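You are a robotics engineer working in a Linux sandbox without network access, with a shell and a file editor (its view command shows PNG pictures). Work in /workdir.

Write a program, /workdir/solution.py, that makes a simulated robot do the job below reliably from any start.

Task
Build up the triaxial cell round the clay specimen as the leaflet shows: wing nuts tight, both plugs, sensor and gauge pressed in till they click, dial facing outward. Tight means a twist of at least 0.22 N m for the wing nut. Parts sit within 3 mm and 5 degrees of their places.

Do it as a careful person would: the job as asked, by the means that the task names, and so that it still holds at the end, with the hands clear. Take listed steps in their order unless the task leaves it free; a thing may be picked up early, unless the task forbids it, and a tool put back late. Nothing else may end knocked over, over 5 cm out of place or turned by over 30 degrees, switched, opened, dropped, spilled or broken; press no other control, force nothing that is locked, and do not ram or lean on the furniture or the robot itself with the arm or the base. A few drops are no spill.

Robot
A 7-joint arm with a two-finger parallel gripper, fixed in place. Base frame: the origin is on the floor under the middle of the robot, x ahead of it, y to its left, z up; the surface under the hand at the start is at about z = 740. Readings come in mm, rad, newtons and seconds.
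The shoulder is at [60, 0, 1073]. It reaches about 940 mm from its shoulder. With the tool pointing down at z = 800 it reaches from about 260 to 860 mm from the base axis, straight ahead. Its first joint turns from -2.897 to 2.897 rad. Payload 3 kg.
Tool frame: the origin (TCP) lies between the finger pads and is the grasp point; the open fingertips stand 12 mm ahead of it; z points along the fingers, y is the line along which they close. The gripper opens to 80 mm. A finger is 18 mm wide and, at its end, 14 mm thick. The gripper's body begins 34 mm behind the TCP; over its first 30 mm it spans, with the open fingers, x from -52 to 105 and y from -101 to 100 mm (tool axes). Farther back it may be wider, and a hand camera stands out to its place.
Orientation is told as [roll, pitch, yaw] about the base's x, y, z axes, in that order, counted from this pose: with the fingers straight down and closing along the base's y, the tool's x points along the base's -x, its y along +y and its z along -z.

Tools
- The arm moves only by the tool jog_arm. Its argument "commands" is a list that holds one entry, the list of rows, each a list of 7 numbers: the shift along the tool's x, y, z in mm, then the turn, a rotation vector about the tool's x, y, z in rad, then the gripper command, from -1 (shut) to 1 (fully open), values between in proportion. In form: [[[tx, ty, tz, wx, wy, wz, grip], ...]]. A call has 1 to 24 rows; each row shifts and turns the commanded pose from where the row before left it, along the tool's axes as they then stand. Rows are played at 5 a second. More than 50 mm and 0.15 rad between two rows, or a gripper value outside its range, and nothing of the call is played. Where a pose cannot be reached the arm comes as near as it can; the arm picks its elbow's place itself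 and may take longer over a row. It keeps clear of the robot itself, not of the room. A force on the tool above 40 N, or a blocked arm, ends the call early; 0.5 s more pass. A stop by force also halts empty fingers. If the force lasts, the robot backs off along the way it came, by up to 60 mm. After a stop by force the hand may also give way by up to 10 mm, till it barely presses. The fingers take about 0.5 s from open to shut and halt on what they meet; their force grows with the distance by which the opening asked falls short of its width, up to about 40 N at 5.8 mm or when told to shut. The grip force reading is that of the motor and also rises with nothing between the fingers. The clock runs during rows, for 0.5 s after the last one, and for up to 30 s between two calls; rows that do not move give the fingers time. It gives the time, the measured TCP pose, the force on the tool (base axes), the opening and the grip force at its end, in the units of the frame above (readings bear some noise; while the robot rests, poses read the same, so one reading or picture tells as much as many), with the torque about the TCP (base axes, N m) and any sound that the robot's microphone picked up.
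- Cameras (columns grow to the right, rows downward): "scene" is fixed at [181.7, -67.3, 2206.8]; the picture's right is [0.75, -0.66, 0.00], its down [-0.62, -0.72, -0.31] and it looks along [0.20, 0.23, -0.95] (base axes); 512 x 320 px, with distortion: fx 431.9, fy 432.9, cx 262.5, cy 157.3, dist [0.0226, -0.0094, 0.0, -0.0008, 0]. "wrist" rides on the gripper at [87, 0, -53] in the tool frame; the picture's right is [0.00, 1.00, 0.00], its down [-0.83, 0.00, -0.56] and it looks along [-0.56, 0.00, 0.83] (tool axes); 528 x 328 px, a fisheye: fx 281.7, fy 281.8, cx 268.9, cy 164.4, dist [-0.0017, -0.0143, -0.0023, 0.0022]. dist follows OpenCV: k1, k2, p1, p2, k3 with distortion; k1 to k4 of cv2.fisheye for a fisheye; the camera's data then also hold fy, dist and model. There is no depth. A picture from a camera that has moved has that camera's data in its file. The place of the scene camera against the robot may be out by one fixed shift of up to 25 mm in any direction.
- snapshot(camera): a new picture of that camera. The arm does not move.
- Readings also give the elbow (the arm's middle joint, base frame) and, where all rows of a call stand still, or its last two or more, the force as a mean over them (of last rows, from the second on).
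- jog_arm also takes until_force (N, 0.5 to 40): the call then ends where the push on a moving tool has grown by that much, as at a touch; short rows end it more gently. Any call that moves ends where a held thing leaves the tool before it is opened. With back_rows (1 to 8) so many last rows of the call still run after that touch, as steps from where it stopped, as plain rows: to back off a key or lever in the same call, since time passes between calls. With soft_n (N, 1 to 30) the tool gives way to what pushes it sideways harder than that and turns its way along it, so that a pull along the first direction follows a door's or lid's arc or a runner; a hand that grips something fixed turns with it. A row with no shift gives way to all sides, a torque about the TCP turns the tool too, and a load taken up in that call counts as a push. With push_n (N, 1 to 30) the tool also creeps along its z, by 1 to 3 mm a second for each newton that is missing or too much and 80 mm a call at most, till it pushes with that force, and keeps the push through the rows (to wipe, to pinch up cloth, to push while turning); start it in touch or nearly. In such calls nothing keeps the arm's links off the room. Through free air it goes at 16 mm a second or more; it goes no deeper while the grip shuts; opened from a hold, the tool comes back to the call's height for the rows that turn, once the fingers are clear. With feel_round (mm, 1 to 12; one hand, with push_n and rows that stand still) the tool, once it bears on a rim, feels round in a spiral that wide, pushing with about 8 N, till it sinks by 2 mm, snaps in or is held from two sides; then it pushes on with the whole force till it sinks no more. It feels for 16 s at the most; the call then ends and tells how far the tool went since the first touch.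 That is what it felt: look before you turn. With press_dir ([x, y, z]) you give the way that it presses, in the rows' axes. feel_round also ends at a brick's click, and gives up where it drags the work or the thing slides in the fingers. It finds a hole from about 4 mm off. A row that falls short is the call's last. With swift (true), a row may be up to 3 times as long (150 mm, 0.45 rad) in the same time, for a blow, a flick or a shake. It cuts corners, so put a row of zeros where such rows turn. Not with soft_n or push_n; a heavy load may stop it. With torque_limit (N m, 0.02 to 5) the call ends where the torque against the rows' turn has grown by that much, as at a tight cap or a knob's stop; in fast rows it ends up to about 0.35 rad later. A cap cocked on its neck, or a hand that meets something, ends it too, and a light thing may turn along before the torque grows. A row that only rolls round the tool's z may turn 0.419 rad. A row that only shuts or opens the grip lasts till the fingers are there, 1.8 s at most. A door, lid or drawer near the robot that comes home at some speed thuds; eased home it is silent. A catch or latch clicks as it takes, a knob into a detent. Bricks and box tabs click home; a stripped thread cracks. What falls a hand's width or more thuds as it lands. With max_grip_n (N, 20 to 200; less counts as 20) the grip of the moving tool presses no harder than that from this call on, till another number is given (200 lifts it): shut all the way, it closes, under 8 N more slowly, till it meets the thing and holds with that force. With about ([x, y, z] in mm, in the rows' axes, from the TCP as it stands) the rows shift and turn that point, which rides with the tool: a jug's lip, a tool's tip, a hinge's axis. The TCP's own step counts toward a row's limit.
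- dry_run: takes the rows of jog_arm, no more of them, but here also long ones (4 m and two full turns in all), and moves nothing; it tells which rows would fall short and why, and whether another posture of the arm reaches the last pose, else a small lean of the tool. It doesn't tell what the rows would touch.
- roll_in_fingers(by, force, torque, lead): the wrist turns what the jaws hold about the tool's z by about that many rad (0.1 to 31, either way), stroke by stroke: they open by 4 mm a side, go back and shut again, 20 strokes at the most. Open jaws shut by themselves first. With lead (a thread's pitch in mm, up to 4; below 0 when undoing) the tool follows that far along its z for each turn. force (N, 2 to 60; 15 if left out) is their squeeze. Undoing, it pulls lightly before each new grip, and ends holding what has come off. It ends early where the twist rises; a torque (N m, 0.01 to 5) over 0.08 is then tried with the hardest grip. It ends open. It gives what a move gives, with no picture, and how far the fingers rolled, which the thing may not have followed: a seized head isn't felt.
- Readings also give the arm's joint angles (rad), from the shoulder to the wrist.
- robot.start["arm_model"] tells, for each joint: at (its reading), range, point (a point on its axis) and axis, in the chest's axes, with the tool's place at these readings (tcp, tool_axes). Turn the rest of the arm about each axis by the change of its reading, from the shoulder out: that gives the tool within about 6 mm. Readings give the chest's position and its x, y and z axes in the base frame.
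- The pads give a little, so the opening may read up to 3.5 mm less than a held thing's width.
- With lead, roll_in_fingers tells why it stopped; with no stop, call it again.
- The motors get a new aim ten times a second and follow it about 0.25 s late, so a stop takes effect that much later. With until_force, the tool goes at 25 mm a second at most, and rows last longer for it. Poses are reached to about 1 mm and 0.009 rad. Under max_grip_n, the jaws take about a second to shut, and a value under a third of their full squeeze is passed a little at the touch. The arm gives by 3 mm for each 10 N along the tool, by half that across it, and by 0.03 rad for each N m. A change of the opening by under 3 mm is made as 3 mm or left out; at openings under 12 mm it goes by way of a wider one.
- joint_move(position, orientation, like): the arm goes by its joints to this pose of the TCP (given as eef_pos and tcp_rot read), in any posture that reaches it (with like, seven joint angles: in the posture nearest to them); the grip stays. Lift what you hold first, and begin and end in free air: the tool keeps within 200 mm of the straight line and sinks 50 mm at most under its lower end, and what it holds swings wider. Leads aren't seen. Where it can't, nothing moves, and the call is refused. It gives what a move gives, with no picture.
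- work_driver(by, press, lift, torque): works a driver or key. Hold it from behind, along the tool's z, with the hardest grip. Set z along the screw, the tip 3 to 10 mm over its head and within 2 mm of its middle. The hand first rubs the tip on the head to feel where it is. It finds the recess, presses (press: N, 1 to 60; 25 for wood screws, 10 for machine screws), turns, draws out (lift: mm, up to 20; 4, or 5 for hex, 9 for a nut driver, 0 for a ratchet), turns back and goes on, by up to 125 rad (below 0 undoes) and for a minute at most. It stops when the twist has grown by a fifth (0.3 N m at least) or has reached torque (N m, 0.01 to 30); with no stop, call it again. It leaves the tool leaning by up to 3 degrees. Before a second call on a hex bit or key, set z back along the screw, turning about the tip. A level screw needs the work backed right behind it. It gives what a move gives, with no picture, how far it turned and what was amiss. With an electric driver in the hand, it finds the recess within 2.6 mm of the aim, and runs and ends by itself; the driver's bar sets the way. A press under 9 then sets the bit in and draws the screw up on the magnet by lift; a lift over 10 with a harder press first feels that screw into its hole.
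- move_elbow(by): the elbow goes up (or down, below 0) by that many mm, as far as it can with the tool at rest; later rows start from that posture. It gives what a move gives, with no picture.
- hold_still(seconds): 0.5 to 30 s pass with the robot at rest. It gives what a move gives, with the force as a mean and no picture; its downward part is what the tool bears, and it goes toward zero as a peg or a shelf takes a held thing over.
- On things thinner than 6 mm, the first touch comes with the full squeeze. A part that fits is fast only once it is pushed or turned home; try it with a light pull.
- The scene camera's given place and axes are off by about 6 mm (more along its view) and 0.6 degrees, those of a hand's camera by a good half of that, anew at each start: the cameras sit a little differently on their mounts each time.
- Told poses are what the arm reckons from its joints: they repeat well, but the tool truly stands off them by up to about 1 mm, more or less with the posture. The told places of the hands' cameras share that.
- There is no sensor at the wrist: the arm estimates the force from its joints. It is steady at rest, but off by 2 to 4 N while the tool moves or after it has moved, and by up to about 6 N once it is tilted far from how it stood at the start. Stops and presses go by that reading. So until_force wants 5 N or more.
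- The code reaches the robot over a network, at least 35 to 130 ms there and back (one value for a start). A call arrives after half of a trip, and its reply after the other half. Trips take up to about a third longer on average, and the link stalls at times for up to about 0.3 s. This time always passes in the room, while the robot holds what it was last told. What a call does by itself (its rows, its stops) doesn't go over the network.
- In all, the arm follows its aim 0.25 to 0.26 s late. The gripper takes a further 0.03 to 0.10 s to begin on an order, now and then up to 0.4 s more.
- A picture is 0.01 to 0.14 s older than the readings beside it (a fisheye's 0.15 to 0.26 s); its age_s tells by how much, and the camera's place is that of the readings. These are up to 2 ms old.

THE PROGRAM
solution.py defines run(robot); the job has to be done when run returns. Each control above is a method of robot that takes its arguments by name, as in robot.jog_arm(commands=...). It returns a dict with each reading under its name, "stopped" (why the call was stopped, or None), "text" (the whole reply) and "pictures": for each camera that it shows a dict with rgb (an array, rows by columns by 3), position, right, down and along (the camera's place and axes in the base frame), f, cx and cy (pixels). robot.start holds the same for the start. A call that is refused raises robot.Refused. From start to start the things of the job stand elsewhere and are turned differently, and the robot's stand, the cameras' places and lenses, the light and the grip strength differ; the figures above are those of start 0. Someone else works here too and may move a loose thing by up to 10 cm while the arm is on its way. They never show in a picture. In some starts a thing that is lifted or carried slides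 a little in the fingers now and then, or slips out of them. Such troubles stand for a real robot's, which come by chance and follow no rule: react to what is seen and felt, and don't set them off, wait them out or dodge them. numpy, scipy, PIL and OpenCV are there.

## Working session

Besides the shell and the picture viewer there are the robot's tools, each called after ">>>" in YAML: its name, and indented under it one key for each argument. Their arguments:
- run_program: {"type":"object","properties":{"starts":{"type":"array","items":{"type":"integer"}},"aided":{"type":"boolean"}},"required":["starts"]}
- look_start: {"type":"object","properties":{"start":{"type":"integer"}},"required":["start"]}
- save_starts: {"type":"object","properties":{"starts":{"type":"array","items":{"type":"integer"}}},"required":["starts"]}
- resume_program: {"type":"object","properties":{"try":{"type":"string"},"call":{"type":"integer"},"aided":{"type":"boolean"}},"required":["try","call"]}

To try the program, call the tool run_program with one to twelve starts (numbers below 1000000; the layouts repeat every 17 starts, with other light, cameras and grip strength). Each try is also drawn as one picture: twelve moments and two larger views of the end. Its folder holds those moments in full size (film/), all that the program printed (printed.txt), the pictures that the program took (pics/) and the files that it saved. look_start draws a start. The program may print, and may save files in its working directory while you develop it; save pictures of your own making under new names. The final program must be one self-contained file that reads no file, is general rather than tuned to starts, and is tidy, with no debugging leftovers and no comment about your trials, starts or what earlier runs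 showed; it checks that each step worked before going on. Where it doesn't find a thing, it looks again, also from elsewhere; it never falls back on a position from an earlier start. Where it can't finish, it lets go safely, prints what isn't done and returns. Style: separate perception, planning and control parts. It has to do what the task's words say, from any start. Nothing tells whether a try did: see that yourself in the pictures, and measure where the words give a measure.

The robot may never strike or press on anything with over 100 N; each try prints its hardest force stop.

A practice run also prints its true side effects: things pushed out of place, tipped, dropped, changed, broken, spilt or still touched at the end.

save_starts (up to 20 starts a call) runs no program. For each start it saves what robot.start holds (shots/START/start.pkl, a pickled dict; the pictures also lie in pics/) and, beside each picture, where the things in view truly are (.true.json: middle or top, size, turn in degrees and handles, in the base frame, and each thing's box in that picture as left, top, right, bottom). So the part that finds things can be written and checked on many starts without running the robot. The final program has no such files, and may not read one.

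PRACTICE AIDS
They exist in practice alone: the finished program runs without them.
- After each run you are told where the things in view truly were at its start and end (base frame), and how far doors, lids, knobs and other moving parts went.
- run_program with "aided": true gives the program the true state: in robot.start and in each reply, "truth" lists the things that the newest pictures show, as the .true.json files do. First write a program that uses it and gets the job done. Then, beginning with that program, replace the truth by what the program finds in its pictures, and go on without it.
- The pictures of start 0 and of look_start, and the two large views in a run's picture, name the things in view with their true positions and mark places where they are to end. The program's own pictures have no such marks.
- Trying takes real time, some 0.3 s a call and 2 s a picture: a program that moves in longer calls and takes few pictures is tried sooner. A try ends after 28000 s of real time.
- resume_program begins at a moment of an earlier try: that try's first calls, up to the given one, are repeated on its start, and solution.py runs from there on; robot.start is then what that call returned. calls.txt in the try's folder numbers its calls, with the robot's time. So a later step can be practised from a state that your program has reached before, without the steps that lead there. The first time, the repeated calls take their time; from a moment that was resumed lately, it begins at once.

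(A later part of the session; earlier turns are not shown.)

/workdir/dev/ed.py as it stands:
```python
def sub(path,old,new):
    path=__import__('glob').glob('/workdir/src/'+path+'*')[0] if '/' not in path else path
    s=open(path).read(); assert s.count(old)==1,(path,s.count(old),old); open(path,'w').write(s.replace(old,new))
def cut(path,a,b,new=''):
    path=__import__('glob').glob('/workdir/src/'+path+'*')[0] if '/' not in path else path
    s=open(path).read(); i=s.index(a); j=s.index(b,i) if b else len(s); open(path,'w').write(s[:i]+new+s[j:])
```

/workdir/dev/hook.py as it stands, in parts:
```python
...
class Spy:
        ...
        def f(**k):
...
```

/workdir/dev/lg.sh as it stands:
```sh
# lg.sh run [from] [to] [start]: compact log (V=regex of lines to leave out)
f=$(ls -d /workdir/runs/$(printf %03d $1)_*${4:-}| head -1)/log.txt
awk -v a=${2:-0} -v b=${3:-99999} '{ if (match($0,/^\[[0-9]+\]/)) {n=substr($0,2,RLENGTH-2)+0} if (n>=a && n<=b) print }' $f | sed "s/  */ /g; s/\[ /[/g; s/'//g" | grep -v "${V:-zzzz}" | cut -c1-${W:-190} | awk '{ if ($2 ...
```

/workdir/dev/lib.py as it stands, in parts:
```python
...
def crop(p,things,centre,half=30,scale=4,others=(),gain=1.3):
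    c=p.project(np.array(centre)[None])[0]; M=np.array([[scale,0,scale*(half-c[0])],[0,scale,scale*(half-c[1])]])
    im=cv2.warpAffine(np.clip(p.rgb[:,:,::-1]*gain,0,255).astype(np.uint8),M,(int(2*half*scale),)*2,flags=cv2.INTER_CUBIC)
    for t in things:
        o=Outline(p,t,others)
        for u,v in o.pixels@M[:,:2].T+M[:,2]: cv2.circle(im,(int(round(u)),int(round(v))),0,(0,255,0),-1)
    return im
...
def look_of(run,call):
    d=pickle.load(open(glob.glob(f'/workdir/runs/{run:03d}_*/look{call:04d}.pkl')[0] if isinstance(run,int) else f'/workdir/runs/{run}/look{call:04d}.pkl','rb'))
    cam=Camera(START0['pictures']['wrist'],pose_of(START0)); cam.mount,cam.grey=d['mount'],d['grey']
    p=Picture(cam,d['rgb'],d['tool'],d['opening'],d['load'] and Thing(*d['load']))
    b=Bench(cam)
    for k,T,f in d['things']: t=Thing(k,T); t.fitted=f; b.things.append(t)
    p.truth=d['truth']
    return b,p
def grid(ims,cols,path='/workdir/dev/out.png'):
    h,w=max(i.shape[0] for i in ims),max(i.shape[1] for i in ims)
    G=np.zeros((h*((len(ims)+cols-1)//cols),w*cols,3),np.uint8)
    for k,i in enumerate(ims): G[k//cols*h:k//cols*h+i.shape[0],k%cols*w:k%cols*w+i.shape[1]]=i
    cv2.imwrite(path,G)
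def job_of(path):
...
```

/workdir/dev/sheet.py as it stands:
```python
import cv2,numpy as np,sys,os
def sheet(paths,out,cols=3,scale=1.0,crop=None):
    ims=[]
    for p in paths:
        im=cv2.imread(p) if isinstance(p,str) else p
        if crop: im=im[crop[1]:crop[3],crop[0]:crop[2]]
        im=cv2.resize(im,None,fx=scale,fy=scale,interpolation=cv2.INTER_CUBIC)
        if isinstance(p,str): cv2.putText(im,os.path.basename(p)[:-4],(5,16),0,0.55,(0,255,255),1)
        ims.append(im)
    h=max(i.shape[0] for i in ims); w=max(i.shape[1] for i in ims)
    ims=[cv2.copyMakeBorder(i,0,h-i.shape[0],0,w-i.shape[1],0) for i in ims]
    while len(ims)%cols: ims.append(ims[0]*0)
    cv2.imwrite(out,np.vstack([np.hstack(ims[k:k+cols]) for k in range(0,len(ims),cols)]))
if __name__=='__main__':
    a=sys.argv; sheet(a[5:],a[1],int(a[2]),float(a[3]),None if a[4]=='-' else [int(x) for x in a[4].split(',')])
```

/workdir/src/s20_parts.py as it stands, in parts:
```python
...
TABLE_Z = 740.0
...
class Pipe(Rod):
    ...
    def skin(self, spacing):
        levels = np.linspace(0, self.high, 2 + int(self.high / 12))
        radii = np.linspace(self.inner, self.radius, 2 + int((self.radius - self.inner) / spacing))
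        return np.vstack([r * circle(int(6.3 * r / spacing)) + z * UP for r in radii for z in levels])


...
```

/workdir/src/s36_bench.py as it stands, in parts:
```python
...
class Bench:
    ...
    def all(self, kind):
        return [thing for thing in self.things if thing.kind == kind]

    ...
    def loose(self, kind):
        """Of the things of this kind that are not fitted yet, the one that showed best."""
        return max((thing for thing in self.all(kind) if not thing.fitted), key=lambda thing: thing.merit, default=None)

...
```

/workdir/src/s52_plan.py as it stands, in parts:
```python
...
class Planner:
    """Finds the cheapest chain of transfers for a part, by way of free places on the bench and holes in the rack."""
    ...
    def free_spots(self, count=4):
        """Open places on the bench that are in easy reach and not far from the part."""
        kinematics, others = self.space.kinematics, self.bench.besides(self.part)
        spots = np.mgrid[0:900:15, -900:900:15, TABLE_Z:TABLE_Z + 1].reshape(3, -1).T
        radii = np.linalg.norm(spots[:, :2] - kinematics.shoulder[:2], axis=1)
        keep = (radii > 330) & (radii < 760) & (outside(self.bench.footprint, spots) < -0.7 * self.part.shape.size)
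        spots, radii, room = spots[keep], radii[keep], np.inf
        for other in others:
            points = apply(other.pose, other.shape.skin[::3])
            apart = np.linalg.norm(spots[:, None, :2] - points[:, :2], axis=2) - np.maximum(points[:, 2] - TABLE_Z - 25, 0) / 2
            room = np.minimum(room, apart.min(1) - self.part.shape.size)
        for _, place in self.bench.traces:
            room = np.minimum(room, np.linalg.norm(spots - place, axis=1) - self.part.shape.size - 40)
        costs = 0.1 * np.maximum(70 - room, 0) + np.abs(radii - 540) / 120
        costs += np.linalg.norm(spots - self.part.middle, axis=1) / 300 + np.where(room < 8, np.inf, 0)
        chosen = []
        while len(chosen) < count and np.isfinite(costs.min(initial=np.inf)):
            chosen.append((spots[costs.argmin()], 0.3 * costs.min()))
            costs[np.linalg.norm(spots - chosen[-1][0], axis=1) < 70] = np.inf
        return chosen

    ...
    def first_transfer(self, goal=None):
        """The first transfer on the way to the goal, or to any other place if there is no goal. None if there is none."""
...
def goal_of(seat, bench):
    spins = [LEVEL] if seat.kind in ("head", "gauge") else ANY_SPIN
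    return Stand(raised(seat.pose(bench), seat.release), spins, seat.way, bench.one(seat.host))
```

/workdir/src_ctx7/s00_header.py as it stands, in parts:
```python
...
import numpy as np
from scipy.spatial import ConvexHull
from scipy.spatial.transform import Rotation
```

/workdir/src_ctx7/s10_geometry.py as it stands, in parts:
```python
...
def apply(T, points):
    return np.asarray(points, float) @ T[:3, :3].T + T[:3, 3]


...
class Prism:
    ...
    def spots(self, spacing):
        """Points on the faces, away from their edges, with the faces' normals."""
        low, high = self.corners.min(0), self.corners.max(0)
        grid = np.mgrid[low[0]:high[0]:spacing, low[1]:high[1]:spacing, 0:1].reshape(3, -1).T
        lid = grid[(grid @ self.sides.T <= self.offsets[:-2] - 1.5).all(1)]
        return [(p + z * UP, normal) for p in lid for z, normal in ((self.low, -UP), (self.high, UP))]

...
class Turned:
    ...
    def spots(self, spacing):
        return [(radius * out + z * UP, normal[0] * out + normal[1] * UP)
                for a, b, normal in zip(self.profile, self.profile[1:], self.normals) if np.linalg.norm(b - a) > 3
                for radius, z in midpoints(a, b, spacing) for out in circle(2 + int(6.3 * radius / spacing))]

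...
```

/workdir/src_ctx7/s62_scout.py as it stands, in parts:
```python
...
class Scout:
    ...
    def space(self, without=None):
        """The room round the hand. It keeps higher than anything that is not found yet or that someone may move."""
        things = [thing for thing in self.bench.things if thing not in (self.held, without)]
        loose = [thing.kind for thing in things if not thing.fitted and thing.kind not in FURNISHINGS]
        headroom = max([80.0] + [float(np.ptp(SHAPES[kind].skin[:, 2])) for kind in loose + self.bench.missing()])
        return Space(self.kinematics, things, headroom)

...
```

```bash
cd /workdir; cat > dev/mem2.py <<'E'
exec(open('/workdir/dev/lib.py').read())
import resource,tracemalloc
job=job_of('037_start56/cp478.pkl'); b=job.bench
tracemalloc.start()
def T(n,f):
    tracemalloc.reset_peak(); t=time.time(); r=f(); print(n,tracemalloc.get_traced_memory()[1]>>20,'MB',round(time.time()-t,1)); return r
for k in('nut','gauge'):
    part=b.loose(k); sp=T('space',lambda:job.space(part)); P=T('planner',lambda:Planner(sp,b,part)); T('spots',P.free_spots)
    T('first',lambda:P.first_transfer(goal_of([s for s in job.seats if s.kind==k][0],b)))
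E
python3 dev/mem2.py; V="zzz" N=60 W=170 bash dev/lg.sh 37 500 820 57 | grep -v "jog_ torque\|confirm.*True"
```

```text
space 26 MB 0.2
planner 35 MB 1.6
spots 1167 MB 3.1
first 1166 MB 9.6
space 48 MB 0.0
planner 55 MB 1.1
spots 1116 MB 2.3
first 1115 MB 7.9

[509] picked True 14.0
[513] in hand nut TB [1.2 7.9 -6.5] t55 y-96
[516] in hand nut TB [1.5 7.6 -6.6] t55 y-96 | L10.2 [-0.1-0.4]
[519] TROUBLE place the nut does not come to rest at its height
[519] PUT BACK
[522] jog_ [366.9 589.2 853.1] F [-0.9, -2.7, -2.9] w 0.0 [heard: thud, stopped in row 14: the held thing left the tool]
[522] TROUBLE place the part slipped out of the fingers
[523] PICK nut [839.6 -34. 749.5] cost 41 tilt 15 15 -> set None w 45.6 False 56.6
[538] picked True 44.6
[542] in hand nut TB [-0.3 0.8 0.3] t90 y30
[545] in hand nut TB [-1.2 0.7 -0.3] t90 y30 | L0.0 [0.0.3]
[550] PICK nut [690. -120. 749.5] cost 27 tilt 30 47 -> set None w 45.6 False 56.6
[556] picked False 79.9
[556] PICK nut [685.4 -118.1 747.8] cost 27 tilt 30 53 -> set None w 45.6 False 56.6
[571] picked True 43.6
[576] in hand nut SLID 0.42 [1.3 -0.1 -3.7] 4.9 nominal TB [0.4 -1.3 3.4] t8 y-150 fit TB [0.3 0.2 -0.6] t8 y-150
[579] in hand nut TB [-0.4 0. -1.2] t13 y-150 | L1.2 [-0.2-0.5]
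[583] PICK nut [720. -45. 751.9] cost 12 tilt 0 0 -> screw head w 19.0 True 30.0
[597] picked True 18.0
[601] in hand nut TB [-0.6 0.3 0.4] t0 y173
[605] in hand nut TB [-0.6 0.4 -0.2] t0 y173
[633] play 7.1 | L-0.4 [-0.1-0.4]
[656] TURNED 31.16 of 31.2 foot 185.2 | L-0.1 [-0.-0.4]
[660] play 0.8
[661] CHECKPOINT wing nut 1 t 1031.4 cpu 282
[661] PICK nut [788.9 -170.5 749.5] cost 45 tilt 0 0 -> set None w 38 False 49.0
[674] jog_ max_grip_n=200.0 [785.9 -174. 753.1] F [-0.3, 0.5, -2.0] w 14.0 [stopped in row 3: the held thing left the tool]
[674] TROUBLE pick the part slipped out of the fingers
[675] PICK nut [510. 105. 749.5] cost 40 tilt 0 0 -> set None w 45.6 False 56.6
[680] picked False 79.6
[680] PICK nut [508.9 102.5 747.7] cost 41 tilt 15 15 -> set None w 45.6 False 56.6
```

```bash
cd /workdir; python3 - <<'E'
exec(open('/workdir/dev/ed.py').read())
cut('s52','        for other in others:\n            points = apply(other.pose, other.shape.skin[::3])','        for _, place in self.bench.traces','''        points = np.vstack([apply(other.pose, other.shape.skin[::3]) for other in others])
        for height in (-5, 45, 70, 110, 150):
            apart = KDTree(points[points[:, 2] > TABLE_Z + height, :2]).query(spots[:, :2])[0]
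            room = np.minimum(room, apart - max(height - 10, 0) / 2 - self.part.shape.size)
''')
sub('s00','import ConvexHull','import ConvexHull, KDTree')
E
python3 dev/mem2.py | tr '\n' ' '; echo;  V="zzz" N=60 W=170 bash dev/lg.sh 37 470 509 57 | grep -v "jog_ torque"; V="zzz" N=60 W=190 bash dev/lg.sh 37 681 820 57 | grep -v "jog_ torque\|confirm.*True"
```

```text
space 26 MB 0.1 planner 35 MB 1.6 spots 28 MB 0.0 first 52 MB 8.1 space 48 MB 0.0 planner 55 MB 1.2 spots 28 MB 0.0 first 46 MB 5.4 

[470] confirm nut True 0.6 moved [0. -0. 0.] 0.001 TB [-1.8 -0.7 -0.2] t90 y-69 | L0.2 [0.10.1]
[476] picked True 44.6
[481] in hand nut TB [0.5 0.8 -0.2] t90 y111
[484] in hand nut TB [0.7 0.1 -0.2] t90 y111 | L-0.3 [-0.1-0.3]
[489] PICK nut [360. 600. 749.5] cost 26 tilt 30 52 -> set None w 45.6 False 56.6
[494] confirm nut True 0.23 moved [2.9 -2.2 0.5] 0.464 TB [-1.1 -0.5 -1.4] t90 y110
[494] picked False 79.9
[494] PICK nut [363.1 597.5 750.4] cost 26 tilt 30 51 -> set None w 45.6 False 56.6
[499] confirm nut True 0.34 moved [-0. -0.2 -0. ] 0.001 TB [-1.1 -0.3 -1.4] t90 y110
[502] confirm nut True 0.47 moved [-0.1 0.3 -0. ] 0.007 TB [-1. -0.5 -1.4] t90 y110 | L0.8 [0.20.3]
[509] picked True 14.0

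[695] picked True 43.2
[699] in hand nut TB [-1. -0.7 1.3] t90 y119
[702] in hand nut TB [-1.2 -0.9 1.3] t90 y119 | L-1.8 [-0.30.3]
[706] PICK nut [435. 120. 749.5] cost 26 tilt 30 48 -> set None w 45.6 False 56.6
[721] picked True 43.2
[725] in hand nut TB [0.2 -0.3 0.5] t13 y60
[728] in hand nut TB [-0.5 -0.3 0.5] t13 y60 | L-0.1 [0.30.2]
[733] PICK nut [495. 105. 751.9] cost 12 tilt 0 0 -> screw head w 19.0 True 30.0
[748] picked True 18.0
[752] in hand nut TB [-0.7 -0.5 0.3] t0 y7
[756] in hand nut TB [-0.6 -0.7 0.4] t0 y7
[808] jog_ [415.9 356.5 963.6] F [-0.3, -0.7, -1.3] w 0.0 [stopped in row 1: the held thing left the tool]
[808] TROUBLE place the part slipped out of the fingers
[809] SEEK nut
[816] jog_ [384.6 416.5 966.9] F [2.5, -0.1, -1.5] w 79.9 [stopped in row 15: the force on the tool passed its limit at 57 N (the readings are from after the stop)]
[816] TROUBLE seek the arm did not arrive
```

```bash
cd /workdir; V="zzz" N=60 W=190 bash dev/lg.sh 37 752 820 57 | cut -c1-900; cat dev/show.py; sed -n 808,818p runs/037_start57/calls.txt; ls runs/037_start57/film | head -20
```

```text
[752] in hand nut TB [-0.7 -0.5 0.3] t0 y7
[752] confirm head True 0.22 moved [0.7 0.2 -0. ] 0.0 TB [-1.2 -0.2 -0.3] t0 y-36
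[756] in hand nut TB [-0.6 -0.7 0.4] t0 y7
[756] confirm head True 0.46 moved [0. 0.1 -0. ] 0.0 TB [-1.2 -0.3 -0.3] t0 y-36 | L0.3 [-0.52.4] | L2.9 [-1.7-1.8] | L3.1 [-2.41.2] | L3.3 [-3.40.2] | L3.0 [-2.3-0.5] | L3.1 [-1.20.1] | L3.5 [-1.21.6] | L3.6 [-2.42.2] | L3.7 [-3.61.5] | L3.6 [-4.50.3] | L3.8 [-3.8-0.8] | L4.1 [-2.5-1.3] | L4.2 [-1.2-1.2] | L4.3 [-0.2-0.7] | L5.6 [0.10.4] | L10.2 [0.50.7] | L11.2 [-0.30.8]
[808] jog_ [415.9 356.5 963.6] F [-0.3, -0.7, -1.3] w 0.0 [stopped in row 1: the held thing left the tool]
[808] TROUBLE place the part slipped out of the fingers
[809] SEEK nut
[816] jog_ [384.6 416.5 966.9] F [2.5, -0.1, -1.5] w 79.9 [stopped in row 15: the force on the tool passed its limit at 57 N (the readings are from after the stop)]
[816] TROUBLE seek the arm did not arrive
exec(open('/workdir/dev/lib.py').read())
# show.py run call call ... : whole pictures
run=sys.argv[1]; run=int(run) if run.isdigit() else run
ims=[label(np.ascontiguousarray(look_of(run,int(c))[1].rgb[:,:,::-1]),c) for c in sys.argv[2:]]
grid(ims,2 if len(ims)>1 else 1)
808 1251.8 s jog_arm
809 1252.6 s jog_arm
810 1254.4 s jog_arm
811 1254.6 s dry_run
812 1258.4 s jog_arm
813 1259.5 s hold_still
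814 1259.5 s snapshot
815 1259.7 s dry_run
816 1263.2 s jog_arm
817 1264.0 s jog_arm
818 1265.6 s jog_arm
00_0s.png
01_34s.png
02_102s.png
03_128s.png
04_220s.png
05_303s.png
06_418s.png
07_586s.png
08_807s.png
09_953s.png
10_1119s.png
11_1266s.png
```

```bash
cd /workdir; cat > dev/v10.py <<'E'
exec(open('/workdir/dev/lib.py').read())
ims=[]
for run,c in (('037_start54',182),('037_start54',185)):
    b,p=look_of(run,c); n=p.load; ims.append(crop(p,[n],n.middle,60,3))
b,p=look_of('037_start57',494); t=min(b.all('nut'),key=lambda t:np.linalg.norm(t.middle-(360,600,750))); ims.append(crop(p,[t],t.middle,45,4))
b,p=look_of('037_start57',502); t=min(b.all('nut'),key=lambda t:np.linalg.norm(t.middle-(360,600,750))); ims.append(crop(p,[t],t.middle,45,4)); print(t.pose)
grid(ims,4)
E
python3 dev/v10.py;  V="confirm.*True\|jog_ torque" N=12 W=150 bash dev/lg.sh 37 225 305 67;  V="jog_ torque" N=22 W=150 bash dev/lg.sh 37 490 590 56
```

```text
[[ -0.3    0.16   0.94 351.88]
 [  0.89  -0.32   0.33 593.31]
 [  0.36   0.93  -0.04 750.94]
 [  0.     0.     0.     1.  ]]
 | L-0.1 [0.0.2]
[239] picked True 36.6
[243] in hand disc SLID 0.4 [-9.8 -0.1 12.2] 16.6 nominal TB [-0.3 0. 0.4] t1 y-42 fit TB [-7.3 0.1 12.2] t1 y-42
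[247] in hand disc TB [-10.6 0.2 9.3] t17 y-43 | L-5.4 [0.20.1]
[249] TROUBLE place the disc does not come to rest at its height
[249] PUT BACK
[254] join [496.9 211.4 982.2] F [0.7, 1.4, -2.1] w 36.6 []
[257] in hand disc SLID 0.37 [-7. 0.1 6.4] 3.0 nominal TB [-5.5 9.7 9.6] t17 y-104 fit TB [-9.3 16.3 14.4] t17 y-104
[260] in hand disc TB [-9.2 16.3 12.7] t20 y-104 | L-5.6 [0.3-0.2]
[266] LOOK ROUND [486.4 -105.9 873. ]
[279] PICK disc [503.4 200.1 760.5] cost 12 tilt 8 8 -> set base w 38.0 True 49.0
[284] picked False 79.6
 | L0.3 [0.0.1]
[493] picked True 44.5
[497] in hand nut TB [-0.1 -0. 0.4] t90 y90
[500] in hand nut TB [-0.2 0.3 -0.1] t90 y90 | L-0.3 [-0.10.2]
[504] PICK nut [510. 90. 749.5] cost 26 tilt 30 47 -> set None w 45.6 False 56.6
[510] confirm nut True 0.13 moved [-0.4 3.1 0.8] 0.238 TB [0.4 0.3 -0.9] t90 y91
[510] picked False 80.1
[510] PICK nut [509.6 92.7 749.9] cost 26 tilt 30 50 -> set None w 45.6 False 56.6
[515] confirm nut True 0.35 moved [0.1 -0.1 -0. ] 0.005 TB [0.3 0.4 -0.9] t90 y91
[518] confirm nut True 0.47 moved [0.6 -0.2 -0. ] 0.021 TB [-0.2 0.3 -0.9] t90 y91 | L0.7 [0.7-0.5]
[525] picked True 13.2
[530] in hand nut TB [4.2 -11.7 -9.3] t37 y-66
[533] in hand nut TB [4.5 -11.7 -9.6] t37 y-66 | L11.2 [0.6-0.3]
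[536] TROUBLE place the nut does not come to rest at its height
[536] PUT BACK
[542] in hand nut TB [-10.2 11.9 -0.3] t101 y120
[545] in hand nut TB [-10.1 12.6 0.3] t101 y120 | L-0.9 [0.5-0.2]
[551] LOOK ROUND [510. 90. 742.1]
[565] confirm gauge True 0.65 moved [-0. -0.1 -0. ] 0.004 TB [-0.5 -0.1 0. ] t90 y-72
[565] confirm nut True 0.19 moved [-17.8 -5.4 -0.8] 2.939 TB [10.1 6.2 -0.5] t90 y125
[565] PICK nut [488.9 95.8 749.5] cost 28 tilt 50 27 -> set None w 45.6 False 56.6
[570] confirm nut True 0.15 moved [1.3 -0.8 0. ] 0.112 TB [9.8 6.1 -0.5] t90 y125
```

View /workdir/dev/out.png

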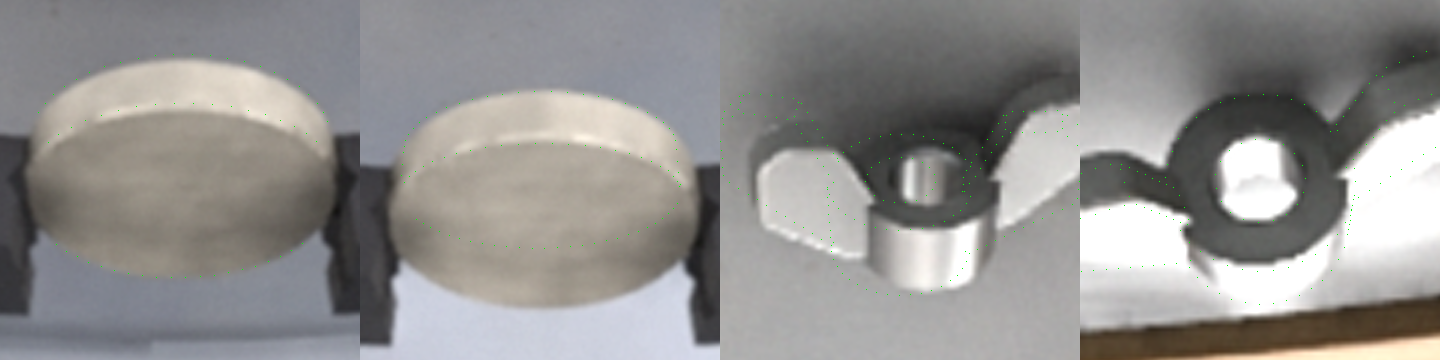

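```bash
cd /workdir; ls; wc -l src/*; cat dev/cfg.json
```

```text
dev
pics
runs
shots
solution.py
src
src_ctx7
start0
    13 src/s00_header.py
   338 src/s10_geometry.py
   144 src/s20_parts.py
    45 src/s25_hand.py
   144 src/s30_picture.py
   236 src/s32_fit.py
   197 src/s34_search.py
   136 src/s36_bench.py
   155 src/s40_arm.py
    77 src/s42_route.py
   131 src/s50_holds.py
   227 src/s52_plan.py
   131 src/s60_control.py
   135 src/s62_scout.py
   233 src/s64_fitter.py
   181 src/s66_job.py
  2523 total
{"save":true,"grip":[1,0,1,0],"probe":[1,3],"strokes":1,"cap":3600}
```

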